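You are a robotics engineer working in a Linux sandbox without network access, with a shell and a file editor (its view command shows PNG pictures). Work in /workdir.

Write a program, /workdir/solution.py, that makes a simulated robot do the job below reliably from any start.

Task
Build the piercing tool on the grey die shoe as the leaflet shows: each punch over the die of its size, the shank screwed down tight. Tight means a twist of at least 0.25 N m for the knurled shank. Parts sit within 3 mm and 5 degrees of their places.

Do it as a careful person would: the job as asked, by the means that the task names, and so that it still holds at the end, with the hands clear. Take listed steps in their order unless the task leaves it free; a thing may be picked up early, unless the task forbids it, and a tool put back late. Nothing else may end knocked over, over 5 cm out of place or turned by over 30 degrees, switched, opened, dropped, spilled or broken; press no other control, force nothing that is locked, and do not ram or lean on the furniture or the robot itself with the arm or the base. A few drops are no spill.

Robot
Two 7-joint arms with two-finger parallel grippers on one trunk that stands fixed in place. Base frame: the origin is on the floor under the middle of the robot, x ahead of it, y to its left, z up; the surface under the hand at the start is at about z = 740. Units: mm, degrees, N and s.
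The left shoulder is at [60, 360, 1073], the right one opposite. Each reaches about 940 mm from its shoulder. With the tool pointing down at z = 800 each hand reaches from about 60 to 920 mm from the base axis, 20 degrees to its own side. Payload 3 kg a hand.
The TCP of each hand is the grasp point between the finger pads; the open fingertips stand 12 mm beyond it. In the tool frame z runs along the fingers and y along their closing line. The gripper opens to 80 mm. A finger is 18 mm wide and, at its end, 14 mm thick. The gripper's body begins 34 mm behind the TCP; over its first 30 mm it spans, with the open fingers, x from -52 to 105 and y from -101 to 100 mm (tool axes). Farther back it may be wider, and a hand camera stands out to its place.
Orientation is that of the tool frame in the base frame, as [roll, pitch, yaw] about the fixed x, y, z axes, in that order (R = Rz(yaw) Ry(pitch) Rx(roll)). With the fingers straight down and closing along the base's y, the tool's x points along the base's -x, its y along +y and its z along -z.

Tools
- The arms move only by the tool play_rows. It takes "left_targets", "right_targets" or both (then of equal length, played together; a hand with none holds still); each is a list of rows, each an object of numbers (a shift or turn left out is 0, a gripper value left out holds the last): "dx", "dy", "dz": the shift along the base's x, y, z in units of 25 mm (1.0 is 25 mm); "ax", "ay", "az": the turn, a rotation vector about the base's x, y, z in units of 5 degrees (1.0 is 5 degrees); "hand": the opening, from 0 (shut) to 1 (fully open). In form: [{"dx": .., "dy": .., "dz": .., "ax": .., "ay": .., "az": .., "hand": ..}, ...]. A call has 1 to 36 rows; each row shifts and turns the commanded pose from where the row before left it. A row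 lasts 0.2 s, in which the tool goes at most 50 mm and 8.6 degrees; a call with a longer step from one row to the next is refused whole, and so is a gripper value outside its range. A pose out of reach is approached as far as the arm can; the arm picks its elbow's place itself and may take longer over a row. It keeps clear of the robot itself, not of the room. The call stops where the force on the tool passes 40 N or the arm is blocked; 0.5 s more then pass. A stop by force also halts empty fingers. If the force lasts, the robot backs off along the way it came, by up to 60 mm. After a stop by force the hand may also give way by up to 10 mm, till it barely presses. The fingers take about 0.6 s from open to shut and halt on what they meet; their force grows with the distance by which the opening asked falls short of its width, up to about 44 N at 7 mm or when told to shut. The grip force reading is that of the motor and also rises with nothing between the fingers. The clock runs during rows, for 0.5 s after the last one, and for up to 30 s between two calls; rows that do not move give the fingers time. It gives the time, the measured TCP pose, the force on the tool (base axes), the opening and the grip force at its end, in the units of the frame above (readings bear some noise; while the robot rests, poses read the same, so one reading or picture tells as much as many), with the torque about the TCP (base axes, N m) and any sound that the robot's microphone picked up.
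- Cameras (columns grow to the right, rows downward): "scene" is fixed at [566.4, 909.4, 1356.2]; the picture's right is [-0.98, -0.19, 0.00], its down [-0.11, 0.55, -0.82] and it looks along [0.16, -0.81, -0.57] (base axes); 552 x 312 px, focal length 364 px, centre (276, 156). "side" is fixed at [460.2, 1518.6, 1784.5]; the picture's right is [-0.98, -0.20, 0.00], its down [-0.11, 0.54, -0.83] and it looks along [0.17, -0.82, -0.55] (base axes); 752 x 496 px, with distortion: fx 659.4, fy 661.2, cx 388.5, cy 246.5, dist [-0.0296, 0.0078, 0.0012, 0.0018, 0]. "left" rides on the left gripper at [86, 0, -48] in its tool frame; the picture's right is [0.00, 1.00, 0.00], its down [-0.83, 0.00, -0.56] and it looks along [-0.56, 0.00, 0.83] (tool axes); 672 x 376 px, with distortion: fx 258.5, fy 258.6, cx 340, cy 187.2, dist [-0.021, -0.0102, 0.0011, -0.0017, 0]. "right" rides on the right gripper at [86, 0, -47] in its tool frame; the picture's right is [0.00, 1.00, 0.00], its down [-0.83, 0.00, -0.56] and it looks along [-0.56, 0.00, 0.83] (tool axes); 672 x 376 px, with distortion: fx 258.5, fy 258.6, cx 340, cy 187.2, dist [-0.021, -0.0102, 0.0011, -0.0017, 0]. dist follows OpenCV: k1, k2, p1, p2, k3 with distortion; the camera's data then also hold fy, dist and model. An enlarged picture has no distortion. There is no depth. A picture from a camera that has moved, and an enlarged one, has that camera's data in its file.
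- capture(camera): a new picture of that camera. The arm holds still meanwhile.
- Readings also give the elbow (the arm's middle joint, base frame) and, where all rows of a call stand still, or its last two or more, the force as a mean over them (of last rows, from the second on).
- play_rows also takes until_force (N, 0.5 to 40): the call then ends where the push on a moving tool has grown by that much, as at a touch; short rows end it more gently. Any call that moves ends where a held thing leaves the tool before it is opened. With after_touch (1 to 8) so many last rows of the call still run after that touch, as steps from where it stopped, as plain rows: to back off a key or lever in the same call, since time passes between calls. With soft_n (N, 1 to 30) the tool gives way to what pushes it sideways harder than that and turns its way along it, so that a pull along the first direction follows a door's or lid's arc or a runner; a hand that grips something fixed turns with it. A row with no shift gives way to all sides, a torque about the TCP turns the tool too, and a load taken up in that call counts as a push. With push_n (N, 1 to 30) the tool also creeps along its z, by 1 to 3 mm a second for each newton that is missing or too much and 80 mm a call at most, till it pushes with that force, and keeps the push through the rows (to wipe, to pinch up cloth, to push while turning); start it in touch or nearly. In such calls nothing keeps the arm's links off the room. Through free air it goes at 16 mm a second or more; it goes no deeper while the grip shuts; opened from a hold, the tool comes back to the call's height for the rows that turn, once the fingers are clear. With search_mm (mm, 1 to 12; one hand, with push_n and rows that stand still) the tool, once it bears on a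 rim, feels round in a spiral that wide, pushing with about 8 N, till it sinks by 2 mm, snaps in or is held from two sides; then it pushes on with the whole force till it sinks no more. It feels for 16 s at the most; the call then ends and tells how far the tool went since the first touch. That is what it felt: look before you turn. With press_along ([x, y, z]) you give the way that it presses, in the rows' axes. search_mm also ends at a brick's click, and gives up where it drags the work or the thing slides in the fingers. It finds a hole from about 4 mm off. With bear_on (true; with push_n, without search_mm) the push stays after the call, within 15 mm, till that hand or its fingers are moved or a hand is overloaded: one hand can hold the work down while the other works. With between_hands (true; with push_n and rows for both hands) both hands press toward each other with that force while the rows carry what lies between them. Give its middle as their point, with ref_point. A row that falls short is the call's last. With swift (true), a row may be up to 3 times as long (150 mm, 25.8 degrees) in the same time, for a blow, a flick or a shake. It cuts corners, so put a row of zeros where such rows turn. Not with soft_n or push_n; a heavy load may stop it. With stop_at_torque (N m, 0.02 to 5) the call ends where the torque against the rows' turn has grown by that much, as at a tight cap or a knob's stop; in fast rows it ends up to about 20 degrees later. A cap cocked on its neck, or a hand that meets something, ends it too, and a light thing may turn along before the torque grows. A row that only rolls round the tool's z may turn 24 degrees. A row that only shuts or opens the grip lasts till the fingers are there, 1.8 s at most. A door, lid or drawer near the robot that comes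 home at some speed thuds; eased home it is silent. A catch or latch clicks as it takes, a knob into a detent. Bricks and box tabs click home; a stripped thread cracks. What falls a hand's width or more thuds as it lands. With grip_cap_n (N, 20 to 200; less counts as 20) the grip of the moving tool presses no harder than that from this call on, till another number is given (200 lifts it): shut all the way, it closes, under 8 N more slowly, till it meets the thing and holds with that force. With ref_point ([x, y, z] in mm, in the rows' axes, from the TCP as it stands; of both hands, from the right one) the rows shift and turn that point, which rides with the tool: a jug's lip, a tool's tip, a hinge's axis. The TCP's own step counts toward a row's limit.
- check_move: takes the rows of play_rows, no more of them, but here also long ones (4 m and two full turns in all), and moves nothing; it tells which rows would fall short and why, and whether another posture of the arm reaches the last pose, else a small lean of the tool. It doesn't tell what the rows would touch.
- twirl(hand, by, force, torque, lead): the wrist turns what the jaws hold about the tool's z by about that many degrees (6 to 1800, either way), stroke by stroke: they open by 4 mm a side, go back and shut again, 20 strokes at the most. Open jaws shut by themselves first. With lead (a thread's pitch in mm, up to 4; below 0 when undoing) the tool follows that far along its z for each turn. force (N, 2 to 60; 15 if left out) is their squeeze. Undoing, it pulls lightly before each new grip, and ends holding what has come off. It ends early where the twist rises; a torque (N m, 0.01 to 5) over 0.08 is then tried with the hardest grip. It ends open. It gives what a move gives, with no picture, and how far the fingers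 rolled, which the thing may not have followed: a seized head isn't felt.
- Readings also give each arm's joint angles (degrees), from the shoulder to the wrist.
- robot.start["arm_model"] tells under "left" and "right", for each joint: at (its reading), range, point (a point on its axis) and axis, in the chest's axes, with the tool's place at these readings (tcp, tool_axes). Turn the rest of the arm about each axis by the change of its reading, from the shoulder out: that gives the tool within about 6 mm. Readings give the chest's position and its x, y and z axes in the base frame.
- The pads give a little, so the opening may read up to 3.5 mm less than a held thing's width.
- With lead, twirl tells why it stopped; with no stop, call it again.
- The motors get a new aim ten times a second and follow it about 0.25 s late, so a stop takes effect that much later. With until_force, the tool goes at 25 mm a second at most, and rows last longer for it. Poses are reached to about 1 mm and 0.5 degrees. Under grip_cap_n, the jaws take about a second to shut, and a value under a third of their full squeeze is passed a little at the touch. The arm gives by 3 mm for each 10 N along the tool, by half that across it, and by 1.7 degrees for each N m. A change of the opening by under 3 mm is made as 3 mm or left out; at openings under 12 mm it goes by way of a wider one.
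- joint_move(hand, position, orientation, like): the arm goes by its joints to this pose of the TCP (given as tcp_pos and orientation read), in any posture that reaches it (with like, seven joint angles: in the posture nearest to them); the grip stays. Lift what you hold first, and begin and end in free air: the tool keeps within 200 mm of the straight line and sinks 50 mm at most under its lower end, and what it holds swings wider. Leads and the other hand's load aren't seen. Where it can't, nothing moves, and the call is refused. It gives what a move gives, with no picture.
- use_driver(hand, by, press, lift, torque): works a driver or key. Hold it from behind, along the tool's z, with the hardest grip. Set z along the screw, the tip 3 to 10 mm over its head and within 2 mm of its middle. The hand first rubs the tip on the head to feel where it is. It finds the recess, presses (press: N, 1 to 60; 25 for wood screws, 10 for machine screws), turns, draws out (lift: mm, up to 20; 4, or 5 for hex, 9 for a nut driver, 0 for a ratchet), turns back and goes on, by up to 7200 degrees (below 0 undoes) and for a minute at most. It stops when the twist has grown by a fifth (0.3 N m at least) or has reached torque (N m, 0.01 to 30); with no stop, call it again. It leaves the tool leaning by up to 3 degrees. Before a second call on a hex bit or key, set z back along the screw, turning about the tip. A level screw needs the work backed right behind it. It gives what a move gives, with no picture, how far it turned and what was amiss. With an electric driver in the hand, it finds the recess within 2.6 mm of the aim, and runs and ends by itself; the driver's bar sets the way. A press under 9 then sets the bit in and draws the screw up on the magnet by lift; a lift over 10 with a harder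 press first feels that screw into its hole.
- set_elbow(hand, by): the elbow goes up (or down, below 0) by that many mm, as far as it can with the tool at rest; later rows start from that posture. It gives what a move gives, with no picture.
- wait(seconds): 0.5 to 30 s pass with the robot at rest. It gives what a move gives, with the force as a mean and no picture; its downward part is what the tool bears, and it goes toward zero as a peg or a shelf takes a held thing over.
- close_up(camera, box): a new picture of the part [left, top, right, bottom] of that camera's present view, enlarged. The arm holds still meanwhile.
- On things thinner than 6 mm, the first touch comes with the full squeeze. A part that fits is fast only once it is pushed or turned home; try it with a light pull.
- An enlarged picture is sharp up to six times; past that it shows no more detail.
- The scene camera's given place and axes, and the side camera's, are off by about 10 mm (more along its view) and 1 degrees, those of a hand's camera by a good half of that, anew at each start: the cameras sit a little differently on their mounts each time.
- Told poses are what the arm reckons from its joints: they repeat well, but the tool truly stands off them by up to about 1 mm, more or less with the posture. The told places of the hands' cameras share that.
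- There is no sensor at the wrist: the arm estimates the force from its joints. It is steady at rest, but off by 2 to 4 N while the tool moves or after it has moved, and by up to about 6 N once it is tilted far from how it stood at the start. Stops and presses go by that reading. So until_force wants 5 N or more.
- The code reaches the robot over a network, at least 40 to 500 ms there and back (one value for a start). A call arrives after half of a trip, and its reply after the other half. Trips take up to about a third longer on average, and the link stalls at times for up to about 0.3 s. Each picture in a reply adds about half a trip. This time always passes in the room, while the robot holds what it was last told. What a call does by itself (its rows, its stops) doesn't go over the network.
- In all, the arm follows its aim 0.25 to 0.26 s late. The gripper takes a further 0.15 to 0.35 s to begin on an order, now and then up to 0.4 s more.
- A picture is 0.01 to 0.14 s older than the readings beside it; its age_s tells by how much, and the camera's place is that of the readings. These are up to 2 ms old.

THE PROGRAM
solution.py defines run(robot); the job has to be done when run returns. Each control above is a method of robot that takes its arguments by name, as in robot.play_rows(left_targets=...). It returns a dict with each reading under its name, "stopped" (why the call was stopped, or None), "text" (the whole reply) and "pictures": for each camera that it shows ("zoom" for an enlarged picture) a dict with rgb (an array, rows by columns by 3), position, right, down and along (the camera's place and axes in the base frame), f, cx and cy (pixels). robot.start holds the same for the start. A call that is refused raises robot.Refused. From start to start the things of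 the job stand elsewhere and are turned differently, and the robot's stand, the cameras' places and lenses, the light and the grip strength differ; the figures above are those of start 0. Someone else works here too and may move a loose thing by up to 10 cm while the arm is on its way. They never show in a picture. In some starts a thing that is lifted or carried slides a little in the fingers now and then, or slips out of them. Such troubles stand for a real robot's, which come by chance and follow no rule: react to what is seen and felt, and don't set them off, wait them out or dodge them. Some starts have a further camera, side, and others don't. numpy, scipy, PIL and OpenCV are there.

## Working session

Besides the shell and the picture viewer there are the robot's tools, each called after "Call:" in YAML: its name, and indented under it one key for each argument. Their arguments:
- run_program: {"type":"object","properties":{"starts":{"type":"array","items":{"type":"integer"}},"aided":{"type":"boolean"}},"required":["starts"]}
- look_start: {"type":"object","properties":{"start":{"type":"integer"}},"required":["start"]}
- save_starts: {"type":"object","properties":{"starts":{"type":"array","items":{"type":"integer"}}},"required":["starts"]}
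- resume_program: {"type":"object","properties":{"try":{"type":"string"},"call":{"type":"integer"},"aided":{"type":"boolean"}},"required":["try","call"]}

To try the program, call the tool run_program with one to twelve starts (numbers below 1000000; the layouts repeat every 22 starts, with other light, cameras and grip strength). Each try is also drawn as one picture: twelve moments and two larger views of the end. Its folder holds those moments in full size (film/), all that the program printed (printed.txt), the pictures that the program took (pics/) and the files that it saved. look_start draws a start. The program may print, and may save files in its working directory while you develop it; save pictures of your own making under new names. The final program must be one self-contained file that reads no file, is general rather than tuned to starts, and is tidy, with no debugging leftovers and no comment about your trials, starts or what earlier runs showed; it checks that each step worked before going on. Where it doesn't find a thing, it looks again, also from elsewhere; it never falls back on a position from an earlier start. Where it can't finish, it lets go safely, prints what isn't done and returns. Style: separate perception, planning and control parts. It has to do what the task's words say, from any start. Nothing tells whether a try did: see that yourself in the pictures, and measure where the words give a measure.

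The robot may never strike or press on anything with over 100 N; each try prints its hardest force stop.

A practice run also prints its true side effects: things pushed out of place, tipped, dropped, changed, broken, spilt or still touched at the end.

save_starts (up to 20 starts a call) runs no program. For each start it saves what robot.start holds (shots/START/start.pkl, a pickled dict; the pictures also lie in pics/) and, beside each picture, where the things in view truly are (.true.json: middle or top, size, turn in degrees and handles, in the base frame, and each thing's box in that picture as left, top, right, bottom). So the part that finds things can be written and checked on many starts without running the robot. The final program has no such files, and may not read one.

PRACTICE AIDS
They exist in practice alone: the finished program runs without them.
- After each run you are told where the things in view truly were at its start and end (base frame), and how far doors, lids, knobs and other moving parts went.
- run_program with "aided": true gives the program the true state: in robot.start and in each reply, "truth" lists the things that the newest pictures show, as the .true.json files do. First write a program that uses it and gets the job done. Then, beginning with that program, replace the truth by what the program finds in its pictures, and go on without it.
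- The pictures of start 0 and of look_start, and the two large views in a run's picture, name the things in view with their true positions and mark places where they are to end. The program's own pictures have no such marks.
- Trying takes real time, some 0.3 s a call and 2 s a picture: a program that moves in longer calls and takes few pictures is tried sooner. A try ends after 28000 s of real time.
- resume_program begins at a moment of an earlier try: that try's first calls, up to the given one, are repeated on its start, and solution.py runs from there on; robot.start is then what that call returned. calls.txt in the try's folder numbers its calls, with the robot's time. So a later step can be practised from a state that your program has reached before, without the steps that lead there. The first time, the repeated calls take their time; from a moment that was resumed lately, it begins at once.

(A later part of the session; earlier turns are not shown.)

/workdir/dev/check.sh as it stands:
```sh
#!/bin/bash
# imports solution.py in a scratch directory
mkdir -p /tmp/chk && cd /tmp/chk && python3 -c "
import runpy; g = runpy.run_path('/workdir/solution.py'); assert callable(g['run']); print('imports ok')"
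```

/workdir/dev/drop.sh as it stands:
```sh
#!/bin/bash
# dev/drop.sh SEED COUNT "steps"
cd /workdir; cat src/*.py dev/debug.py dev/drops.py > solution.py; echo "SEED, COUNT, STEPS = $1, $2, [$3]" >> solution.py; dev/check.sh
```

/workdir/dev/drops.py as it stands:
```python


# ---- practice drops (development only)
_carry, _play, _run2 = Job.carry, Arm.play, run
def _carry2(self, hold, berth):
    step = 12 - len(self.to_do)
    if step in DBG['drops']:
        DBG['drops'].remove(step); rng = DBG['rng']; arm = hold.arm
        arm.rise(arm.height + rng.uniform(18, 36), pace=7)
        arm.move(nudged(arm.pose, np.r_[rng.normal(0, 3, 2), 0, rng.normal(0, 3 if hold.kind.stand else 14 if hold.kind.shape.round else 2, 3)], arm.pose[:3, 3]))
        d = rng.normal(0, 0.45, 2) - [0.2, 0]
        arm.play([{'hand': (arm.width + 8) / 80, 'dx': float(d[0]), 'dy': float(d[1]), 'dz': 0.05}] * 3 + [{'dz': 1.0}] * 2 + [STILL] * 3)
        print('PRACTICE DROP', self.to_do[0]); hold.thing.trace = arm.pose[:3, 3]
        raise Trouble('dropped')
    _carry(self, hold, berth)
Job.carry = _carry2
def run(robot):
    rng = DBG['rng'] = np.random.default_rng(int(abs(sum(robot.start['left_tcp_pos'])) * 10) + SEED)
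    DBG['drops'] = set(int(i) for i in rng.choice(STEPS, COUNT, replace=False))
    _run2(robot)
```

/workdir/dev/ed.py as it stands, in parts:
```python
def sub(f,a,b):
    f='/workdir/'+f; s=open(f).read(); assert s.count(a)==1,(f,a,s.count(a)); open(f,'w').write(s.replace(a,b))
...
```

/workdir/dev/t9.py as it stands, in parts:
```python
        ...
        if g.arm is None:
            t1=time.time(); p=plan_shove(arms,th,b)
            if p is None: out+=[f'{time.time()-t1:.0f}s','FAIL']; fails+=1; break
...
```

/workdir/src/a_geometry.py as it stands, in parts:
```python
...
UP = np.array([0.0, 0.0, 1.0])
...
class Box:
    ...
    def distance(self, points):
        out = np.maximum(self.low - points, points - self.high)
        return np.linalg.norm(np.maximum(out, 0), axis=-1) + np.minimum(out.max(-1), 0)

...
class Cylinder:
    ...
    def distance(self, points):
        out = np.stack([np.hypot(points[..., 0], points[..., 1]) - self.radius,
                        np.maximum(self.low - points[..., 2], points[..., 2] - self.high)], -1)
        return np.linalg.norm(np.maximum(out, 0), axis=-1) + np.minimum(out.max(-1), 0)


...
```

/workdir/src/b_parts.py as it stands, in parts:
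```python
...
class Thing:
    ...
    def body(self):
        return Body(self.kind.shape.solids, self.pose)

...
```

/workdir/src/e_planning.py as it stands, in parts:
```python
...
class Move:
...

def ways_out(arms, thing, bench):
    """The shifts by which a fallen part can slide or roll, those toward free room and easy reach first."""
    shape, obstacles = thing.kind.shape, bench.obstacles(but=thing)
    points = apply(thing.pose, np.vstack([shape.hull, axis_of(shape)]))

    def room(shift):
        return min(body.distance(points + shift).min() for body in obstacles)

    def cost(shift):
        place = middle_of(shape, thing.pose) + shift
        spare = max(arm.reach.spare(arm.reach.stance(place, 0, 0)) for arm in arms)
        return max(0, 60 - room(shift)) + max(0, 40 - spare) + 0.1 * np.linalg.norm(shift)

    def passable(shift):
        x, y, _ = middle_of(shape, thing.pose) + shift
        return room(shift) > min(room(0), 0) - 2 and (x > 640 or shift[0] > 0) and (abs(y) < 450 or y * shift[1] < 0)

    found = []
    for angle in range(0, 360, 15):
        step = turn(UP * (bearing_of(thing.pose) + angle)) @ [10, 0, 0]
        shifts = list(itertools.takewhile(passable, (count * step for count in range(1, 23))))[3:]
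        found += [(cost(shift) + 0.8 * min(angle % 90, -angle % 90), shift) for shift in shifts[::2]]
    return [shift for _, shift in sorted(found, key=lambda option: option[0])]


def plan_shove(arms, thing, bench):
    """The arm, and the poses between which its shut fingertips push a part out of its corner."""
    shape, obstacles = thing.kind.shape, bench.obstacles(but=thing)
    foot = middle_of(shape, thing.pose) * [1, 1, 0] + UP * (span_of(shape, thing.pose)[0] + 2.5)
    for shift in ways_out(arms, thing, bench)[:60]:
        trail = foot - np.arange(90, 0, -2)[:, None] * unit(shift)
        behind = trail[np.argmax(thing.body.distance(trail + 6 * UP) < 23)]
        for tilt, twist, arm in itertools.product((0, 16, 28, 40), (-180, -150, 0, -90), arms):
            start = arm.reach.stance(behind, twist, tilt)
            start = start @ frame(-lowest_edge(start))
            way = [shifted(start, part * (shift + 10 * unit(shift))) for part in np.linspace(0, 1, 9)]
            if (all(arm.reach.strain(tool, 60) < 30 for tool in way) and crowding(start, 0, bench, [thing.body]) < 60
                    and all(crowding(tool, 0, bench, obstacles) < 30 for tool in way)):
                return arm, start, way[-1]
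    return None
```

```bash
cd /workdir && cat > /tmp/e5.py <<'EOF'
exec(open('/workdir/dev/ed.py').read())
f='src/e_planning.py'
sub(f,'''        return max(0, 60 - room(shift)) + max(0, 40 - spare) + 0.1 * np.linalg.norm(shift)
''','''        headroom = min(body.distance(place + 50 * UP) for body in obstacles)
        return max(0, 40 - room(shift)) + max(0, 120 - headroom) + max(0, 40 - spare) + 0.05 * np.linalg.norm(shift)
''')
sub(f,"ways_out(arms, thing, bench)[:60]","ways_out(arms, thing, bench)")
EOF
python3 /tmp/e5.py; (timeout 570 python3 dev/t9.py 1 40 0 1 10 | cut -c1-140 > /tmp/a.txt &  (timeout 270 python3 dev/t9.py 2 40 5 6;  timeout 300 python3 dev/t9.py 2 25 8 9 3) | cut -c1-140 > /tmp/b.txt; wait); cat /tmp/a.txt /tmp/b.txt
```

```text
large die button [749.  45.] b-111 l90: 4s FAIL 8s
== large die button 1 of 40
small die button [815. -17.] b-75 l90: 3s FAIL 5s
small die button [734.  69.] b59 l90: SHOVE l t0 [  -2. -110.] 3s l106 t-12>-0 -1>-75 w16+14 [738,489 l90] l81 t44>-16 -165>-165 w18+14 [729
== small die button 1 of 40
shank [ 754. -148.] b127 l116: SHOVE r t0 [-49. 120.] 1s l110 t0>0 -21>15 w48+14 [677,450 l116] l97 t44>-11 -165>-165 w48+14 [676,450 l61] l
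shank [ 745. -208.] b-129 l116: SHOVE r t0 [ -68. -156.] 1s r111 t0>0 -51>15 w48+14 [717,-450 l116] r97 t44>-11 -165>-165 w48+14 [716,-449 l
shank [ 775. -238.] b-46 l116: SHOVE r t0 [  31. -126.] 1s r115 t0>0 47>-165 w48+14 [718,-402 l116] r97 t44>-11 -165>-165 w48+14 [717,-402 l
shank [ 740. -133.] b156 l116: SHOVE r t0 [-89. 121.] 0s l96 t44>-11 -171>-165 w48+14 [718,354 l61] l14 t40>-1 -165>37 w25+14 3s
shank [ 784. -181.] b14 l180: 2s FAIL 5s
== shank 1 of 40
die spring [876. 163.] b31 l90: 2s FAIL 3s
die spring [878. 139.] b27 l90: 2s FAIL 3s
== die spring 2 of 40
die spring [885. 166.] b-128 l90: 2s FAIL 3s
== die spring 1 of 40
large punch [ 901. -159.] b68 l88: 2s FAIL 3s
large punch [ 869. -177.] b-128 l88: 2s FAIL 3s
large punch [ 769. -229.] b-39 l88: SHOVE r t0 [ -20. -128.] 1s r97 t0>0 -142>15 w17+14 [740,-509 l88] r31 t44>-44 -165>-17 w17+14 4s
large punch [ 861. -181.] b75 l88: 2s FAIL 3s
large punch [ 773. -166.] b-119 l88: 3s FAIL 5s
large punch [ 898. -223.] b130 l88: SHOVE r t28 [  22. -128.] 1s r48 t44>-44 -127>-17 w17+14 3s
large punch [ 871. -174.] b-61 l88: SHOVE r t16 [-12.  49.] 2s 2s FAIL 5s
== large punch 5 of 25
small punch [ 904. -122.] b108 l88: 2s FAIL 2s
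small punch [ 786. -181.] b-99 l88: 3s FAIL 4s
small punch [ 854. -164.] b-79 l88: SHOVE r t16 [ -4. -50.] 1s 2s FAIL 6s
small punch [ 864. -169.] b-114 l88: SHOVE r t28 [  18. -189.] 1s r116 t28>-2 -155>-75 w66+14 [744,-410 l88] r38 t44>-44 -165>-15 w13+14 3s
== small punch 3 of 25
guide pillar [ 734. -168.] b101 l90: 4s FAIL 6s
guide pillar [ 885. -187.] b-121 l90: 2s FAIL 3s
guide pillar [ 784. -115.] b-84 l90: SHOVE r t0 [  6. -50.] 3s 3s FAIL 9s
guide pillar [ 784. -144.] b100 l90: 3s FAIL 6s
guide pillar [872. -75.] b80 l90: SHOVE r t28 [ 30. -85.] 1s 2s FAIL 4s
guide pillar [ 889. -131.] b-39 l90: 2s FAIL 2s
guide pillar [ 903. -200.] b-147 l90: SHOVE r t28 [ 27. -42.] 1s SHOVE r t40 [  5. -90.] 1s SHOVE r t40 [   6. -110.] 1s SHOVE r t28 [42. 27
guide pillar [ 896. -130.] b122 l90: 2s FAIL 2s
guide pillar [ 860. -110.] b93 l90: 2s FAIL 3s
guide pillar [904. -42.] b145 l90: 1s FAIL 2s
guide pillar [ 872. -277.] b90 l90: 3s FAIL 3s
guide pillar [ 892. -127.] b76 l90: 2s FAIL 3s
== guide pillar 12 of 25
```

```bash
cd /workdir && cp -r src src_shove && cp src_v5/*.py src/ && sed -i 's/t1=time.time(); p=plan_shove(arms,th,b)/t1=time.time(); p=None/' dev/t9.py && dev/drop.sh 11 4 "0,1,4,5,6,7,10"
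```

```text
imports ok
```

Call:
run_program:
  starts: [1,3,5,7,9,12,14,16,18,19]
  aided: true

```text
start 1: the program ran to its end; ended at 1047 s after 550 calls; force stops 0; side effects: none; picture: runs/054_start1/film.png
truly, at the start (base frame, mm): stripper plate middle [617.0, 305.0, 747.0], turned -89.0 degrees; top plate middle [690.0, 331.0, 748.0], turned -88.0 degrees; guide pillar middle [820.0, -60.0, 790.0], turned -90.0 degrees; small die button middle [627.0, -33.0, 748.0], turned -118.0 degrees; blue die spring middle [743.0, 226.0, 756.0], turned -111.0 degrees; small punch middle [820.0, -160.0, 777.0], turned -90.0 degrees; guide pillar middle [820.0, -110.0, 790.0], turned -90.0 degrees; large die button middle [676.0, 32.0, 748.0], turned -117.0 degrees; blue die spring middle [856.0, 269.0, 756.0], turned -112.0 degrees; large punch middle [820.0, -210.0, 777.0], turned -90.0 degrees; knurled shank middle [700.0, -180.0, 772.0], turned -90.0 degrees
truly, at the end (base frame, mm): stripper plate middle [790.0, 130.0, 773.0], turned -91.0 degrees; top plate middle [790.0, 130.0, 820.0], turned -92.0 degrees; guide pillar middle [791.0, 180.0, 792.0], turned -72.0 degrees; small die button middle [790.0, 145.0, 758.0], turned -140.0 degrees; blue die spring middle [791.0, 180.0, 796.0], turned 52.0 degrees; small punch middle [791.0, 145.0, 804.0], turned -65.0 degrees; guide pillar middle [789.0, 80.0, 792.0], turned -79.0 degrees; large die button middle [790.0, 115.0, 758.0], turned -111.0 degrees; blue die spring middle [789.0, 80.0, 796.0], turned -154.0 degrees; large punch middle [789.0, 115.0, 804.0], turned -75.0 degrees; knurled shank middle [790.0, 130.0, 847.0], turned -26.0 degrees
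Trying again to fit the large die button: the large die button is not where it was.
PRACTICE DROP fit the small die button
Trying again to fit the small die button: dropped.
PRACTICE DROP fit the die spring
Trying again to fit the die spring: dropped.
PRACTICE DROP fit the die spring
Trying again to fit the die spring: dropped.
Trying again to fit the shank: the left arm was stopped: stopped in row 4 (left hand): the held thing left the tool; the commanded pose is now the measured one.
The shank is tightened with 0.51 N m.
The piercing tool is built and its shank is tight.

start 3: the program ran to its end; ended at 1435 s after 765 calls; force stops 0; side effects: none; picture: runs/054_start3/film.png
truly, at the start (base frame, mm): stripper plate middle [617.0, 345.0, 747.0], turned -68.0 degrees; top plate middle [729.0, 333.0, 748.0], turned -112.0 degrees; guide pillar middle [820.0, -60.0, 790.0], turned -90.0 degrees; small die button middle [721.0, 54.0, 748.0], turned -84.0 degrees; blue die spring middle [865.0, 316.0, 756.0], turned -56.0 degrees; small punch middle [820.0, -160.0, 777.0], turned -90.0 degrees; guide pillar middle [820.0, -110.0, 790.0], turned -90.0 degrees; large die button middle [698.0, -16.0, 748.0], turned -90.0 degrees; blue die spring middle [824.0, 434.0, 756.0], turned -64.0 degrees; large punch middle [820.0, -210.0, 777.0], turned -90.0 degrees; knurled shank middle [700.0, -180.0, 772.0], turned -90.0 degrees
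truly, at the end (base frame, mm): stripper plate middle [790.0, 130.0, 773.0], turned -91.0 degrees; top plate middle [790.0, 130.0, 820.0], turned -92.0 degrees; guide pillar middle [791.0, 180.0, 792.0], turned -68.0 degrees; small die button middle [790.0, 145.0, 758.0], turned -84.0 degrees; blue die spring middle [789.0, 80.0, 796.0], turned -55.0 degrees; small punch middle [791.0, 145.0, 804.0], turned -71.0 degrees; guide pillar middle [789.0, 80.0, 792.0], turned -80.0 degrees; large die button middle [790.0, 115.0, 758.0], turned -79.0 degrees; blue die spring middle [791.0, 180.0, 796.0], turned -150.0 degrees; large punch middle [790.0, 115.0, 804.0], turned -81.0 degrees; knurled shank middle [790.0, 130.0, 847.0], turned -85.0 degrees
Trying again to fit the small die button: the left arm was stopped: stopped in row 5 (left hand): the held thing left the tool; the commanded pose is now the measured one.
Trying again to fit the small die button: the left arm was stopped: stopped in row 5 (left hand): the held thing left the tool; the commanded pose is now the measured one.
Trying again to fit the stripper plate: the stripper plate is not where it was.
Trying again to fit the die spring: the left arm fell short by 4 mm and 12 degrees.
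Trying again to fit the die spring: the left arm was stopped: stopped in row 5 (left hand): the held thing left the tool; the commanded pose is now the measured one.
PRACTICE DROP fit the shank
Trying again to fit the shank: dropped.
Trying again to fit the shank: the shank is nowhere to be seen.
Trying again to fit the shank: the shank is nowhere to be seen.
Trying again to fit the shank: the left arm was stopped: stopped in row 6 (left hand): the held thing left the tool; the commanded pose is now the measured one.
The shank is tightened with 0.52 N m.
The piercing tool is built and its shank is tight.

start 5: the program ran to its end; ended at 847 s after 552 calls; force stops 0; side effects: none; picture: runs/054_start5/film.png
truly, at the start (base frame, mm): stripper plate middle [675.0, 410.0, 747.0], turned -80.0 degrees; top plate middle [702.0, 250.0, 748.0], turned -57.0 degrees; guide pillar middle [820.0, -60.0, 790.0], turned -90.0 degrees; small die button middle [613.0, -23.0, 748.0], turned -102.0 degrees; blue die spring middle [827.0, 318.0, 756.0], turned -75.0 degrees; small punch middle [820.0, -160.0, 777.0], turned -90.0 degrees; guide pillar middle [820.0, -110.0, 790.0], turned -90.0 degrees; large die button middle [585.0, 22.0, 748.0], turned -96.0 degrees; blue die spring middle [750.0, 441.0, 756.0], turned -112.0 degrees; large punch middle [820.0, -210.0, 777.0], turned -90.0 degrees; knurled shank middle [700.0, -180.0, 772.0], turned -90.0 degrees
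truly, at the end (base frame, mm): stripper plate middle [790.0, 129.0, 773.0], turned -90.0 degrees; top plate middle [702.0, 250.0, 748.0], turned -57.0 degrees; guide pillar middle [790.0, 180.0, 792.0], turned -71.0 degrees; blue die spring middle [789.0, 79.0, 796.0], turned -93.0 degrees; small punch middle [820.0, -160.0, 777.0], turned -90.0 degrees; guide pillar middle [790.0, 80.0, 792.0], turned -78.0 degrees; blue die spring middle [879.0, 401.0, 754.0], turned 147.0 degrees; large punch middle [820.0, -210.0, 777.0], turned -90.0 degrees; knurled shank middle [700.0, -180.0, 772.0], turned -90.0 degrees
PRACTICE DROP fit the small die button
Trying again to fit the small die button: dropped.
PRACTICE DROP fit the stripper plate
Trying again to fit the stripper plate: dropped.
PRACTICE DROP fit the die spring
Trying again to fit the die spring: dropped.
PRACTICE DROP fit the die spring
Trying again to fit the die spring: dropped.
Trying again to fit the die spring: the die spring is nowhere to be seen.
Trying again to fit the die spring: the die spring is nowhere to be seen.
Trying again to fit the die spring: the die spring is nowhere to be seen.
Trying again to fit the die spring: the die spring is nowhere to be seen.
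Trying again to fit the die spring: the die spring is nowhere to be seen.
Trying again to fit the die spring: the die spring is nowhere to be seen.
Stopped: the die spring is nowhere to be seen. Not done: fit the die spring, fit the top plate, fit the large punch, fit the small punch, fit the shank, tighten the shank.

start 7: the program ran to its end; ended at 1116 s after 646 calls; force stops 0; side effects: none; picture: runs/054_start7/film.png
truly, at the start (base frame, mm): stripper plate middle [654.0, 273.0, 747.0], turned -89.0 degrees; top plate middle [769.0, 418.0, 748.0], turned -109.0 degrees; guide pillar middle [820.0, -60.0, 790.0], turned -90.0 degrees; small die button middle [765.0, -25.0, 748.0], turned -101.0 degrees; blue die spring middle [814.0, 276.0, 756.0], turned -100.0 degrees; small punch middle [820.0, -160.0, 777.0], turned -90.0 degrees; guide pillar middle [820.0, -110.0, 790.0], turned -90.0 degrees; large die button middle [667.0, -66.0, 748.0], turned -93.0 degrees; blue die spring middle [862.0, 382.0, 756.0], turned -74.0 degrees; large punch middle [820.0, -210.0, 777.0], turned -90.0 degrees; knurled shank middle [700.0, -180.0, 772.0], turned -90.0 degrees
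truly, at the end (base frame, mm): stripper plate middle [790.0, 130.0, 773.0], turned -91.0 degrees; top plate middle [790.0, 130.0, 820.0], turned -92.0 degrees; guide pillar middle [791.0, 180.0, 792.0], turned -76.0 degrees; small die button middle [790.0, 145.0, 758.0], turned -123.0 degrees; blue die spring middle [789.0, 80.0, 796.0], turned -138.0 degrees; small punch middle [791.0, 145.0, 804.0], turned -60.0 degrees; guide pillar middle [789.0, 80.0, 792.0], turned -75.0 degrees; large die button middle [790.0, 115.0, 758.0], turned -75.0 degrees; blue die spring middle [791.0, 180.0, 796.0], turned 18.0 degrees; large punch middle [790.0, 115.0, 804.0], turned -83.0 degrees; knurled shank middle [790.0, 130.0, 847.0], turned -93.0 degrees
PRACTICE DROP fit the large die button
Trying again to fit the large die button: dropped.
PRACTICE DROP fit the stripper plate
Trying again to fit the stripper plate: dropped.
PRACTICE DROP fit the die spring
Trying again to fit the die spring: dropped.
Trying again to fit the die spring: the left arm was stopped: stopped in row 4 (left hand): the held thing left the tool; the commanded pose is now the measured one.
Trying again to fit the die spring: the die spring is not where it was.
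PRACTICE DROP fit the shank
Trying again to fit the shank: dropped.
Trying again to fit the shank: the right arm fell short by 17 mm and 0 degrees.
The shank is tightened with 0.51 N m.
The piercing tool is built and its shank is tight.

start 9: the program ran to its end; ended at 1144 s after 560 calls; force stops 0; side effects: none; picture: runs/054_start9/film.png
truly, at the start (base frame, mm): stripper plate middle [599.0, 323.0, 747.0], turned -91.0 degrees; top plate middle [739.0, 289.0, 748.0], turned -122.0 degrees; guide pillar middle [820.0, -60.0, 790.0], turned -90.0 degrees; small die button middle [710.0, 85.0, 748.0], turned -101.0 degrees; blue die spring middle [854.0, 305.0, 756.0], turned -126.0 degrees; small punch middle [820.0, -160.0, 777.0], turned -90.0 degrees; guide pillar middle [820.0, -110.0, 790.0], turned -90.0 degrees; large die button middle [737.0, -8.0, 748.0], turned -59.0 degrees; blue die spring middle [800.0, 429.0, 756.0], turned -64.0 degrees; large punch middle [820.0, -210.0, 777.0], turned -90.0 degrees; knurled shank middle [700.0, -180.0, 772.0], turned -90.0 degrees
truly, at the end (base frame, mm): stripper plate middle [790.0, 130.0, 773.0], turned -91.0 degrees; top plate middle [790.0, 130.0, 820.0], turned -92.0 degrees; guide pillar middle [791.0, 180.0, 792.0], turned -72.0 degrees; small die button middle [790.0, 144.0, 758.0], turned -97.0 degrees; blue die spring middle [791.0, 180.0, 796.0], turned 88.0 degrees; small punch middle [791.0, 145.0, 804.0], turned -67.0 degrees; guide pillar middle [789.0, 80.0, 792.0], turned -79.0 degrees; large die button middle [790.0, 115.0, 758.0], turned -42.0 degrees; blue die spring middle [789.0, 80.0, 796.0], turned -91.0 degrees; large punch middle [789.0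, 115.0, 804.0], turned -75.0 degrees; knurled shank middle [790.0, 130.0, 847.0], turned -19.0 degrees
PRACTICE DROP fit the large die button
Trying again to fit the large die button: dropped.
Trying again to fit the stripper plate: the stripper plate is not where it was.
PRACTICE DROP fit the stripper plate
Trying again to fit the stripper plate: dropped.
Trying again to fit the die spring: the left arm fell short by 5 mm and 12 degrees.
PRACTICE DROP fit the top plate
Trying again to fit the top plate: dropped.
Trying again to fit the top plate: the left arm was stopped: stopped in row 4 (left hand): the held thing left the tool; the commanded pose is now the measured one.
The shank is tightened with 0.52 N m.
The piercing tool is built and its shank is tight.

start 12: the program ran to its end; ended at 1044 s after 571 calls; force stops 0; side effects: none; picture: runs/054_start12/film.png
truly, at the start (base frame, mm): stripper plate middle [648.0, 279.0, 747.0], turned -79.0 degrees; top plate middle [754.0, 204.0, 748.0], turned -77.0 degrees; guide pillar middle [820.0, -160.0, 790.0], turned -90.0 degrees; small die button middle [635.0, -10.0, 748.0], turned -123.0 degrees; blue die spring middle [843.0, 183.0, 756.0], turned -64.0 degrees; small punch middle [820.0, -260.0, 777.0], turned -90.0 degrees; guide pillar middle [820.0, -210.0, 790.0], turned -90.0 degrees; large die button middle [644.0, -57.0, 748.0], turned -110.0 degrees; blue die spring middle [921.0, 219.0, 756.0], turned -70.0 degrees; large punch middle [820.0, -310.0, 777.0], turned -90.0 degrees; knurled shank middle [700.0, -280.0, 772.0], turned -90.0 degrees
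truly, at the end (base frame, mm): stripper plate middle [790.0, 30.0, 773.0], turned -91.0 degrees; top plate middle [790.0, 30.0, 820.0], turned -92.0 degrees; guide pillar middle [789.0, -20.0, 792.0], turned -76.0 degrees; small die button middle [790.0, 45.0, 758.0], turned -166.0 degrees; blue die spring middle [789.0, -20.0, 796.0], turned -109.0 degrees; small punch middle [791.0, 45.0, 804.0], turned -60.0 degrees; guide pillar middle [791.0, 80.0, 792.0], turned -74.0 degrees; large die button middle [790.0, 15.0, 758.0], turned -118.0 degrees; blue die spring middle [791.0, 80.0, 796.0], turned -78.0 degrees; large punch middle [789.0, 15.0, 804.0], turned -57.0 degrees; knurled shank middle [790.0, 30.0, 847.0], turned -85.0 degrees
PRACTICE DROP fit the large die button
Trying again to fit the large die button: dropped.
PRACTICE DROP fit the small die button
Trying again to fit the small die button: dropped.
PRACTICE DROP fit the stripper plate
Trying again to fit the stripper plate: dropped.
Trying again to fit the die spring: the left arm was stopped: stopped in row 5 (left hand): the held thing left the tool; the commanded pose is now the measured one.
The shank is tightened with 0.49 N m.
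The piercing tool is built and its shank is tight.

start 14: the program ran to its end; ended at 877 s after 549 calls; force stops 0; side effects: none; picture: runs/054_start14/film.png
truly, at the start (base frame, mm): stripper plate middle [646.0, 268.0, 747.0], turned -62.0 degrees; top plate middle [753.0, 298.0, 748.0], turned -101.0 degrees; guide pillar middle [820.0, -60.0, 790.0], turned -90.0 degrees; small die button middle [613.0, 5.0, 748.0], turned -91.0 degrees; blue die spring middle [856.0, 345.0, 756.0], turned -80.0 degrees; small punch middle [820.0, -160.0, 777.0], turned -90.0 degrees; guide pillar middle [820.0, -110.0, 790.0], turned -90.0 degrees; large die button middle [745.0, -30.0, 748.0], turned -76.0 degrees; blue die spring middle [769.0, 433.0, 756.0], turned -115.0 degrees; large punch middle [820.0, -210.0, 777.0], turned -90.0 degrees; knurled shank middle [700.0, -180.0, 772.0], turned -90.0 degrees
truly, at the end (base frame, mm): stripper plate middle [646.0, 268.0, 747.0], turned -62.0 degrees; top plate middle [753.0, 298.0, 748.0], turned -101.0 degrees; guide pillar middle [871.0, 1.0, 748.0], turned -140.0 degrees; small die button middle [790.0, 145.0, 758.0], turned -79.0 degrees; blue die spring middle [856.0, 345.0, 756.0], turned -80.0 degrees; small punch middle [820.0, -160.0, 777.0], turned -90.0 degrees; guide pillar middle [790.0, 180.0, 792.0], turned -68.0 degrees; large die button middle [790.0, 115.0, 758.0], turned -52.0 degrees; blue die spring middle [769.0, 433.0, 756.0], turned -115.0 degrees; large punch middle [820.0, -210.0, 777.0], turned -90.0 degrees; knurled shank middle [700.0, -180.0, 772.0], turned -90.0 degrees
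Trying again to fit the large die button: the large die button is not where it was.
Trying again to fit the guide pillar: the left arm was stopped: stopped in row 9 (left hand): the held thing left the tool; the commanded pose is now the measured one.
Trying again to fit the guide pillar: the guide pillar is nowhere to be seen.
Trying again to fit the guide pillar: the guide pillar is not where it was.
Trying again to fit the guide pillar: the guide pillar is not where it was.
Trying again to fit the guide pillar: the guide pillar is nowhere to be seen.
Trying again to fit the guide pillar: the guide pillar is nowhere to be seen.
Trying again to fit the guide pillar: the guide pillar is nowhere to be seen.
Trying again to fit the guide pillar: the guide pillar is not where it was.
Stopped: the guide pillar is nowhere to be seen. Not done: fit the guide pillar, fit the stripper plate, fit the die spring, fit the die spring, fit the top plate, fit the large punch, fit the small punch, fit the shank, tighten the shank.

start 16: the program ran to its end; ended at 1286 s after 761 calls; force stops 0; side effects: none; picture: runs/054_start16/film.png
truly, at the start (base frame, mm): stripper plate middle [629.0, 318.0, 747.0], turned -65.0 degrees; top plate middle [754.0, 402.0, 748.0], turned -103.0 degrees; guide pillar middle [820.0, -60.0, 790.0], turned -90.0 degrees; small die button middle [780.0, -45.0, 748.0], turned -112.0 degrees; blue die spring middle [821.0, 280.0, 756.0], turned -104.0 degrees; small punch middle [820.0, -160.0, 777.0], turned -90.0 degrees; guide pillar middle [820.0, -110.0, 790.0], turned -90.0 degrees; large die button middle [723.0, -17.0, 748.0], turned -120.0 degrees; blue die spring middle [833.0, 439.0, 756.0], turned -99.0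 degrees; large punch middle [820.0, -210.0, 777.0], turned -90.0 degrees; knurled shank middle [700.0, -180.0, 772.0], turned -90.0 degrees
truly, at the end (base frame, mm): stripper plate middle [790.0, 130.0, 773.0], turned -90.0 degrees; top plate middle [791.0, 130.0, 820.0], turned -90.0 degrees; guide pillar middle [790.0, 180.0, 792.0], turned -69.0 degrees; small die button middle [790.0, 145.0, 758.0], turned -133.0 degrees; blue die spring middle [790.0, 79.0, 796.0], turned -138.0 degrees; small punch middle [791.0, 145.0, 804.0], turned -63.0 degrees; guide pillar middle [790.0, 80.0, 792.0], turned -68.0 degrees; large die button middle [790.0, 115.0, 758.0], turned -147.0 degrees; blue die spring middle [790.0, 180.0, 796.0], turned -76.0 degrees; large punch middle [791.0, 115.0, 804.0], turned -71.0 degrees; knurled shank middle [686.0, -181.0, 788.0], turned -90.0 degrees
PRACTICE DROP fit the large die button
Trying again to fit the large die button: dropped.
Trying again to fit the guide pillar: the right arm was stopped: stopped in row 5 (right hand): the held thing left the tool; the commanded pose is now the measured one.
PRACTICE DROP fit the stripper plate
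Trying again to fit the stripper plate: dropped.
Trying again to fit the die spring: the left arm fell short by 3 mm and 9 degrees.
PRACTICE DROP fit the shank
Trying again to fit the shank: dropped.
Trying again to fit the shank: the shank is nowhere to be seen.
Trying again to fit the shank: the shank is not where it was.
Trying again to fit the shank: the shank is not where it was.
Trying again to fit the shank: the shank is not where it was.
Trying again to fit the shank: the shank is not where it was.
Trying again to fit the shank: the shank is not where it was.
Stopped: the shank is not where it was. Not done: fit the shank, tighten the shank.

start 18: the program ran to its end; ended at 1229 s after 585 calls; force stops 0; side effects: none; picture: runs/054_start18/film.png
truly, at the start (base frame, mm): stripper plate middle [617.0, 267.0, 747.0], turned -80.0 degrees; top plate middle [729.0, 308.0, 748.0], turned -57.0 degrees; guide pillar middle [820.0, -60.0, 790.0], turned -90.0 degrees; small die button middle [604.0, 87.0, 748.0], turned -128.0 degrees; blue die spring middle [842.0, 348.0, 756.0], turned -120.0 degrees; small punch middle [820.0, -160.0, 777.0], turned -90.0 degrees; guide pillar middle [820.0, -110.0, 790.0], turned -90.0 degrees; large die button middle [578.0, -63.0, 748.0], turned -86.0 degrees; blue die spring middle [863.0, 418.0, 756.0], turned -110.0 degrees; large punch middle [820.0, -210.0, 777.0], turned -90.0 degrees; knurled shank middle [700.0, -180.0, 772.0], turned -90.0 degrees
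truly, at the end (base frame, mm): stripper plate middle [790.0, 130.0, 773.0], turned -91.0 degrees; top plate middle [790.0, 130.0, 820.0], turned -92.0 degrees; guide pillar middle [791.0, 180.0, 792.0], turned -71.0 degrees; small die button middle [790.0, 145.0, 758.0], turned 72.0 degrees; blue die spring middle [789.0, 80.0, 796.0], turned -161.0 degrees; small punch middle [790.0, 145.0, 804.0], turned -54.0 degrees; guide pillar middle [789.0, 80.0, 792.0], turned -76.0 degrees; large die button middle [790.0, 115.0, 758.0], turned -67.0 degrees; blue die spring middle [791.0, 180.0, 796.0], turned -101.0 degrees; large punch middle [789.0, 115.0, 804.0], turned -74.0 degrees; knurled shank middle [790.0, 130.0, 847.0], turned -1.0 degrees
PRACTICE DROP fit the small die button
Trying again to fit the small die button: dropped.
PRACTICE DROP fit the stripper plate
Trying again to fit the stripper plate: dropped.
PRACTICE DROP fit the die spring
Trying again to fit the die spring: dropped.
PRACTICE DROP fit the shank
Trying again to fit the shank: dropped.
Trying again to fit the shank: the shank is not where it was.
Trying again to fit the shank: the shank is not where it was.
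The shank is tightened with 0.57 N m.
The piercing tool is built and its shank is tight.

start 19: the program ran to its end; ended at 1120 s after 588 calls; force stops 0; side effects: none; picture: runs/054_start19/film.png
truly, at the start (base frame, mm): stripper plate middle [652.0, 419.0, 747.0], turned -77.0 degrees; top plate middle [734.0, 298.0, 748.0], turned -89.0 degrees; guide pillar middle [820.0, -60.0, 790.0], turned -90.0 degrees; small die button middle [710.0, -36.0, 748.0], turned -85.0 degrees; blue die spring middle [827.0, 226.0, 756.0], turned -117.0 degrees; small punch middle [820.0, -160.0, 777.0], turned -90.0 degrees; guide pillar middle [820.0, -110.0, 790.0], turned -90.0 degrees; large die button middle [640.0, -83.0, 748.0], turned -84.0 degrees; blue die spring middle [814.0, 301.0, 756.0], turned -76.0 degrees; large punch middle [820.0, -210.0, 777.0], turned -90.0 degrees; knurled shank middle [700.0, -180.0, 772.0], turned -90.0 degrees
truly, at the end (base frame, mm): stripper plate middle [790.0, 129.0, 773.0], turned -91.0 degrees; top plate middle [790.0, 129.0, 820.0], turned -92.0 degrees; guide pillar middle [791.0, 179.0, 792.0], turned -66.0 degrees; blue die spring middle [789.0, 79.0, 796.0], turned -168.0 degrees; small punch middle [791.0, 145.0, 804.0], turned -58.0 degrees; guide pillar middle [789.0, 80.0, 792.0], turned -79.0 degrees; large die button middle [790.0, 115.0, 758.0], turned 78.0 degrees; blue die spring middle [791.0, 180.0, 796.0], turned 65.0 degrees; large punch middle [790.0, 115.0, 804.0], turned -82.0 degrees; knurled shank middle [790.0, 129.0, 847.0], turned -32.0 degrees
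PRACTICE DROP fit the large die button
Trying again to fit the large die button: dropped.
PRACTICE DROP fit the stripper plate
Trying again to fit the stripper plate: dropped.
PRACTICE DROP fit the die spring
Trying again to fit the die spring: dropped.
Trying again to fit the die spring: the left arm was stopped: stopped in row 5 (left hand): the held thing left the tool; the commanded pose is now the measured one.
PRACTICE DROP fit the shank
Trying again to fit the shank: dropped.
Trying again to fit the shank: the left arm was stopped: stopped in row 4 (left hand): the held thing left the tool; the commanded pose is now the measured one.
The shank is tightened with 0.51 N m.
The piercing tool is built and its shank is tight.
```

```bash
cd /workdir; diff -rq src src_v5; n=$(grep -n "nowhere" runs/054_start5/log.txt | head -1 | cut -d: -f1); sed -n "$((n-22)),$((n))p" runs/054_start5/log.txt | grep -v "lead die" | cut -c1-170; echo; n=$(grep -n "held thing" runs/054_start14/log.txt | head -1 | cut -d: -f1); sed -n "$n,\$p" runs/054_start14/log.txt | grep -E "lead \[|follow ap|RECOVER|PLAN|Trying" | head -40 | cut -c1-150
```

```text
 611.7 #336   travel l [ 569.9  509.2 1040.4] h0 t0.1 r-0.1 F[ 1.  -0.7 -0.4] w79.9 [ 45  -2 -61 124  -2  57 -15]
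 611.7 #339   lead ['0.19 [527.24 596.64 753.97] b91 l86', '0.15 [534.83 599.11 755.92] b77 l1']
 611.7 #340   lead ['0.10 [765.23 -87.8  754.11] b89 l90', '0.09 [765.15 -94.37 754.1 ] b90 l89']
 611.7 #341   lead ['0.02 [728.82 468.57 753.94] b-116 l90', '0.02 [763.75 495.06 753.91] b-116 l90']
 616.2 #342   travel l [660.3 469.6 998.8] h-0 t-0.1 r-0.0 F[-0.2 -1.  -0.1] w79.9 [ 38  23 -53 110  22  58 -25]
 616.2 #345   lead ['0.02 [767.25 493.89 754.02] b-120 l90', '0.02 [768.89 483.84 754.04] b-117 l90']
 619.5 #346   travel l [ 639.8  279.9 1021. ] h0 t-0.1 r0.1 F[ 0.   0.4 -1.4] w79.9 [ 58  15 -53 114  14  58  -2]
 619.5 #349   lead ['0.08 [ 769.14 -160.17  754.18] b89 l91', '0.07 [ 769.04 -171.92  754.12] b90 l90']
 619.5 #350   lead ['0.03 [768.44 476.71 753.97] b-118 l90', '0.03 [768.67 496.93 754.02] b-118 l90']
 624.3 #351   travel l [ 700.1  100.3 1001. ] h-0 t-0.1 r0.0 F[-1.4 -0.9  0.7] w79.9 [ 54  35 -41  88  25  66   8]
 624.3 #354   lead ['0.04 [733.91 496.55 754.07] b-117 l90', '0.03 [733.62 480.61 754.1 ] b-117 l90']
 629.8 #355   travel l [680.3 519.3 998.3] h14 t0.5 r-0.1 F[-0.3 -0.1  2.4] w79.9 [ 30  30 -52 101  27  62 -17]
 632.9 #356   travel r [ 640.8 -149.8 1019.8] h0 t0.2 r0.2 F[ 0.9 -0.7 -0.1] w79.9 [ 13  15   7 107  -2  58  21]
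 636.0 #359   travel r [ 659.5 -330.2  999.5] h-0 t-0.4 r-0.0 F[-0.4 -0.2  1.1] w79.9 [  2  13   0 113   0  54   3]
 636.0 #361 RECOVER die spring None
Trying again to fit the die spring: the die spring is nowhere to be seen.

Trying again to fit the guide pillar: the left arm was stopped: stopped in row 9 (left hand): the held thing left the tool; the commanded pose is now 
 364.6 #184   lead ['0.02 [823.65 -76.82 798.82] b-91 l23', '0.02 [817.32 -62.66 792.52] b-142 l18']
 364.6 #185   lead ['0.03 [800.69 -50.66 789.85] b-5 l1', '0.03 [800.73 -57.51 789.96] b3 l1']
 368.9 #189   lead ['0.08 [862.22 303.82 747.81] b90 l90', '0.07 [862.18 311.84 747.87] b90 l90']
 368.9 #190   lead ['0.07 [784.52 406.33 747.75] b145 l90', '0.07 [783.76 423.41 747.85] b90 l89']
 368.9 #191   lead ['0.01 [805.04 -58.02 791.54] b169 l23', '0.01 [804.55 -68.19 791.52] b-164 l23']
 368.9 #192   lead ['0.03 [799.79 -78.67 789.76] b171 l1', '0.02 [801.01 -74.43 790.02] b-29 l1']
 375.3 #196   lead ['0.02 [823.48 -72.31 798.79] b-78 l24', '0.01 [822.53 -72.6  800.24] b-59 l17']
 375.3 #197   lead ['0.04 [803.22 -69.65 789.97] b2 l1', '0.04 [803.18 -63.94 790.  ] b-41 l1']
 379.9 #201   lead ['0.02 [827.08 -77.59 798.74] b-67 l25', '0.02 [825.41 -77.89 798.78] b-59 l25']
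 379.9 #202   lead ['0.02 [800.16 -43.65 789.92] b-108 l1', '0.02 [800.68 -48.89 789.91] b-48 l1']
 388.2 #207   lead ['0.06 [711.93 235.36 747.82] b121 l90', '0.06 [715.17 230.23 747.93] b121 l90']
 388.2 #208   lead ['0.10 [865.27 298.69 747.77] b90 l90', '0.09 [865.17 305.46 747.85] b90 l90']
 388.2 #209   lead ['0.06 [818.   -59.03 801.3 ] b147 l12', '0.06 [823.19 -58.07 793.21] b94 l11']
 388.2 #210   lead ['0.06 [840.08 -47.58 789.85] b111 l2', '0.05 [807.58 -60.15 789.86] b88 l1']
 402.3 #219   lead ['0.06 [829.12 -62.02 798.8 ] b-28 l24', '0.06 [833.05 -77.15 798.68] b-51 l21']
 402.3 #220   lead ['0.05 [837.35 -59.99 790.1 ] b26 l0', '0.03 [799.74 -73.98 789.83] b8 l0']
 402.3 #220 RECOVER guide pillar None
 402.3 #220 PLAN guide pillar left cost 39 twist -180 tilt 43 at [ 821.07 -109.81  823.9 ] w16 lean 0 
 470.5 #251   lead ['0.02 [820.94 -77.71 798.77] b-79 l24', '0.02 [824.08 -77.05 798.9 ] b-91 l23']
 470.5 #252   lead ['0.04 [801.18 -68.52 789.84] b8 l1', '0.03 [801.   -78.42 789.84] b-4 l1']
 474.7 #256   lead ['0.08 [862.8  304.21 747.88] b90 l90', '0.08 [862.86 309.01 747.85] b90 l90']
 474.7 #257   lead ['0.02 [813.   -68.09 791.52] b-149 l24', '0.02 [803.42 -63.82 798.88] b-152 l23']
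 474.7 #258   lead ['0.02 [799.07 -79.4  789.79] b127 l1', '0.02 [797.61 -41.84 789.65] b-117 l1']
 479.9 #262   lead ['0.02 [825.1  -77.86 798.8 ] b-78 l24', '0.02 [814.22 -69.57 791.56] b-151 l24']
 479.9 #263   lead ['0.02 [800.66 -61.75 789.94] b-49 l1', '0.02 [800.21 -77.41 789.84] b-164 l0']
 484.5 #267   lead ['0.14 [557.62 484.62 747.86] b90 l90', '0.14 [557.25 531.11 785.89] b176 l1']
 484.5 #268   lead ['0.17 [557.33 589.8  785.87] b-170 l1', '0.16 [557.32 565.19 785.88] b149 l1']
 484.5 #269   lead ['0.03 [827.3  -77.32 798.77] b-68 l26', '0.02 [820.3  -79.65 798.91] b-75 l26']
 484.5 #270   lead ['0.02 [826.29 -56.68 789.97] b37 l1', '0.02 [826.61 -44.2  789.96] b1 l0']
 494.6 #275   lead ['0.06 [715.8  228.77 747.87] b121 l90', '0.05 [710.76 232.86 747.91] b116 l90']
 494.6 #276   lead ['0.08 [818.99 320.71 748.06] b111 l90', '0.06 [854.6  298.73 786.08] b-6 l1']
 494.6 #277   lead ['0.06 [812.82 -60.68 800.23] b-180 l17', '0.06 [815.77 -58.87 793.19] b175 l11']
 494.6 #278   lead ['0.06 [811.19 -57.64 789.7 ] b58 l1', '0.06 [840.04 -48.42 789.86] b112 l3']
 508.6 #287   lead ['0.06 [832.98 -77.09 798.8 ] b-50 l21', '0.05 [830.18 -78.74 798.67] b-68 l21']
 508.6 #288   lead ['0.06 [837.52 -60.02 790.15] b152 l0', '0.03 [799.15 -72.78 789.73] b-44 l1']
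 508.6 #288 RECOVER guide pillar None
Trying again to fit the guide pillar: the guide pillar is nowhere to be seen.
 526.5 #297   lead ['0.02 [826.9  -74.27 798.89] b-77 l23', '0.02 [823.06 -76.53 798.83] b-89 l23']
 526.5 #298   lead ['0.04 [801.73 -78.17 789.81] b90 l1', '0.04 [801.87 -63.11 789.85] b82 l0']
```

```bash
cd /workdir && n=$(grep -n "DROP fit the shank" runs/054_start16/log.txt | head -1 | cut -d: -f1); sed -n "$n,\$p" runs/054_start16/log.txt | grep -E "follow ap|RECOVER|PLAN|Trying|fit shank|in hole" | head -24 | cut -c1-190; echo;  n=$(grep -n "DROP fit the shank" runs/054_start18/log.txt | head -1 | cut -d: -f1); sed -n "$n,\$p" runs/054_start18/log.txt | grep -E "RECOVER|PLAN|Trying|fit shank|in hole" | head -16 | cut -c1-190; echo; n=$(grep -n "DROP fit the shank" runs/054_start3/log.txt | head -1 | cut -d: -f1); sed -n "$n,\$p" runs/054_start3/log.txt | grep -E "RECOVER|PLAN|Trying|follow shank" | head -16 | cut -c1-190
```

```text
Trying again to fit the shank: dropped.
 731.0 #438   in hole None
 769.1 #480 RECOVER shank None
Trying again to fit the shank: the shank is nowhere to be seen.
 779.3 #485   in hole None
 812.3 #514   follow apart 56 0.21 [732.38  45.13 769.55] b-179 l121 
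 832.6 #529 RECOVER shank 0.00 [732.38  45.13 769.55] b-179 l121 err[ 46.38 226.13 -18.45] tilt0
 832.6 #529 PLAN shank left cost 110 twist -154 tilt 44 at [736.22  45.18 771.89] w47.6 lean 121 STOPOVER [717.51 354.08 752.72] lean 61
 840.3 #531   fit shank 0.04 n240 [757.42  50.76 782.93] d[ 2.85  5.34 -0.17] y2.5 l121.4 err[ 49.24 230.8  -18.61] tilt0
Trying again to fit the shank: the shank is not where it was.
 856.0 #538   follow apart 42 0.14 [ 706.86 -276.26  760.02] b-180 l117 
 886.9 #557   follow apart 57 0.10 [729.97  73.73 771.34] b179 l121 
 912.2 #570   follow apart 52 0.19 [731.17  43.73 771.42] b-179 l122 
 922.7 #575 RECOVER shank 0.00 [731.17  43.73 771.42] b-179 l122 err[ 45.17 224.73 -16.58] tilt0
 922.7 #575 PLAN shank left cost 107 twist -154 tilt 44 at [735.    43.81 773.79] w47.6 lean 122 STOPOVER [717.51 354.08 752.72] lean 61
 930.6 #577   fit shank 0.03 n243 [757.69  44.51 784.89] d[ 4.39  0.3  -0.17] y1.1 l121.6 err[ 49.55 225.07 -16.73] tilt0
Trying again to fit the shank: the shank is not where it was.
 946.5 #584   follow apart 47 0.15 [ 706.96 -276.09  759.48] b-180 l117 
 976.6 #602   follow apart 55 0.16 [735.11  69.84 766.09] b-180 l122 
1003.4 #616   follow apart 55 0.19 [730.25  58.72 771.09] b180 l120 
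1013.7 #621 RECOVER shank 0.00 [730.25  58.72 771.09] b180 l120 err[ 44.25 239.72 -16.91] tilt0
1013.7 #621 PLAN shank left cost 106 twist -156 tilt 44 at [734.15  58.7  773.34] w47.6 lean 120 STOPOVER [717.51 354.08 752.72] lean 61
1021.6 #623   fit shank 0.04 n244 [757.35  63.51 784.19] d[4.58 4.87 0.09] y-0.4 l120.0 err[ 48.84 244.69 -16.83] tilt0
Trying again to fit the shank: the shank is not where it was.

Trying again to fit the shank: dropped.
 882.3 #433   in hole None
 895.6 #441 RECOVER shank 0.00 [ 588.15 -234.86  761.51] b1 l116 err[-0.85  0.14  0.51] tilt116
 895.6 #441 PLAN shank right cost 112 twist 12 tilt 0 at [ 584.11 -234.92  763.5 ] w47.6 lean 116 STOPOVER [ 717.59 -402.06  772.99] lean 116
 903.3 #443   fit shank 0.47 n190 [ 566.51 -235.39  773.51] d[ 1.69 -0.15  0.51] y-178.9 l116.5 err[0.78 0.07 0.91] tilt116
 911.8 #447   fit shank 0.48 n96 [ 567.44 -235.07  772.89] d[ 0.6   0.32 -0.1 ] y-178.2 l116.2 err[1.77 0.65 0.43] tilt116
 935.9 #458 PLAN shank right cost 97 twist -165 tilt 44 at [ 699.22 -396.16  763.5 ] w47.6 lean 116 STOPOVER [ 716.75 -401.78  753.09] lean 61
 940.1 #460   fit shank 0.32 n255 [ 719.17 -398.32  772.52] d[ 1.57  3.74 -0.47] y-14.8 l115.6 err[-0.5  -0.33  0.27] tilt115
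Trying again to fit the shank: the shank is not where it was.
 980.0 #479 RECOVER shank 0.00 [ 698.81 -391.84  761.51] b166 l116 err[1.81 0.16 0.51] tilt115
 980.0 #479 PLAN shank right cost 97 twist -168 tilt 44 at [ 702.72 -392.85  763.5 ] w47.6 lean 116 STOPOVER [ 716.75 -401.78  753.09] lean 61
 992.8 #482   fit shank 0.33 n253 [ 719.24 -398.07  772.72] d[-2.17 -0.4  -0.27] y-14.4 l115.8 err[-0.43 -0.28  0.38] tilt115
1001.0 #486   fit shank 0.42 n157 [ 718.73 -398.86  770.99] d[-0.46 -0.8  -2.  ] y-14.5 l116.0 err[-0.9  -1.01 -1.39] tilt115
1021.9 #497 PLAN shank right cost 28 twist -165 tilt 0 at [ 691.83 -393.79  776.51] w25 lean 41 
1025.0 #499   fit shank 0.54 n268 [ 719.94 -404.39  743.9 ] d[ 0.45 -1.73  0.45] y178.7 l40.9 err[-0.07 -1.04  1.57] tilt39
Trying again to fit the shank: the shank is not where it was.

Trying again to fit the shank: dropped.
 915.0 #478   follow shank 0.17 n0 [ 537.33 -451.79  736.62] d[ 0.24 21.13 -3.62] y-0.1 l0.7 err[-151.96 -290.88  -25.38] tilt0
 951.5 #502 RECOVER shank None
Trying again to fit the shank: the shank is nowhere to be seen.
1010.2 #546 RECOVER shank None
Trying again to fit the shank: the shank is nowhere to be seen.
1051.3 #572   follow shank 0.11 n0 [ 536.73 -475.65  740.68] d[ -0.53 -10.17   0.95] y-0.2 l6.9 err[-152.17 -311.54  -21.51] tilt0
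1070.1 #580   follow shank 0.24 n0 [ 687.79 -161.04  762.72] d[-11.91 -21.38  23.  ] y-1.5 l1.1 err[-0.76  0.19  0.72] tilt0
1103.0 #599 RECOVER shank 0.00 [ 688.24 -160.81  788.72] b27 l1 err[-0.76  0.19  0.72] tilt0
1103.0 #599 PLAN shank left cost 17 twist -180 tilt 8 at [ 688.55 -160.66  806.71] w25 lean 1 
Trying again to fit the shank: the left arm was stopped: stopped in row 6 (left hand): the held thing left the tool; the commanded pose is now the measured one.
1178.6 #641   follow shank 0.20 n0 [ 689.21 -162.63  764.91] d[-12.71 -12.19  22.3 ] y44.8 l39.5 err[-0.31  0.23  0.97] tilt38
1202.6 #656 RECOVER shank 0.00 [ 701.69 -151.77  784.97] b41 l40 err[-0.31  0.23  0.97] tilt38
1202.6 #656 PLAN shank right cost 29 twist -23 tilt 0 at [ 710.33 -144.25  798.85] w25 lean 40 
```

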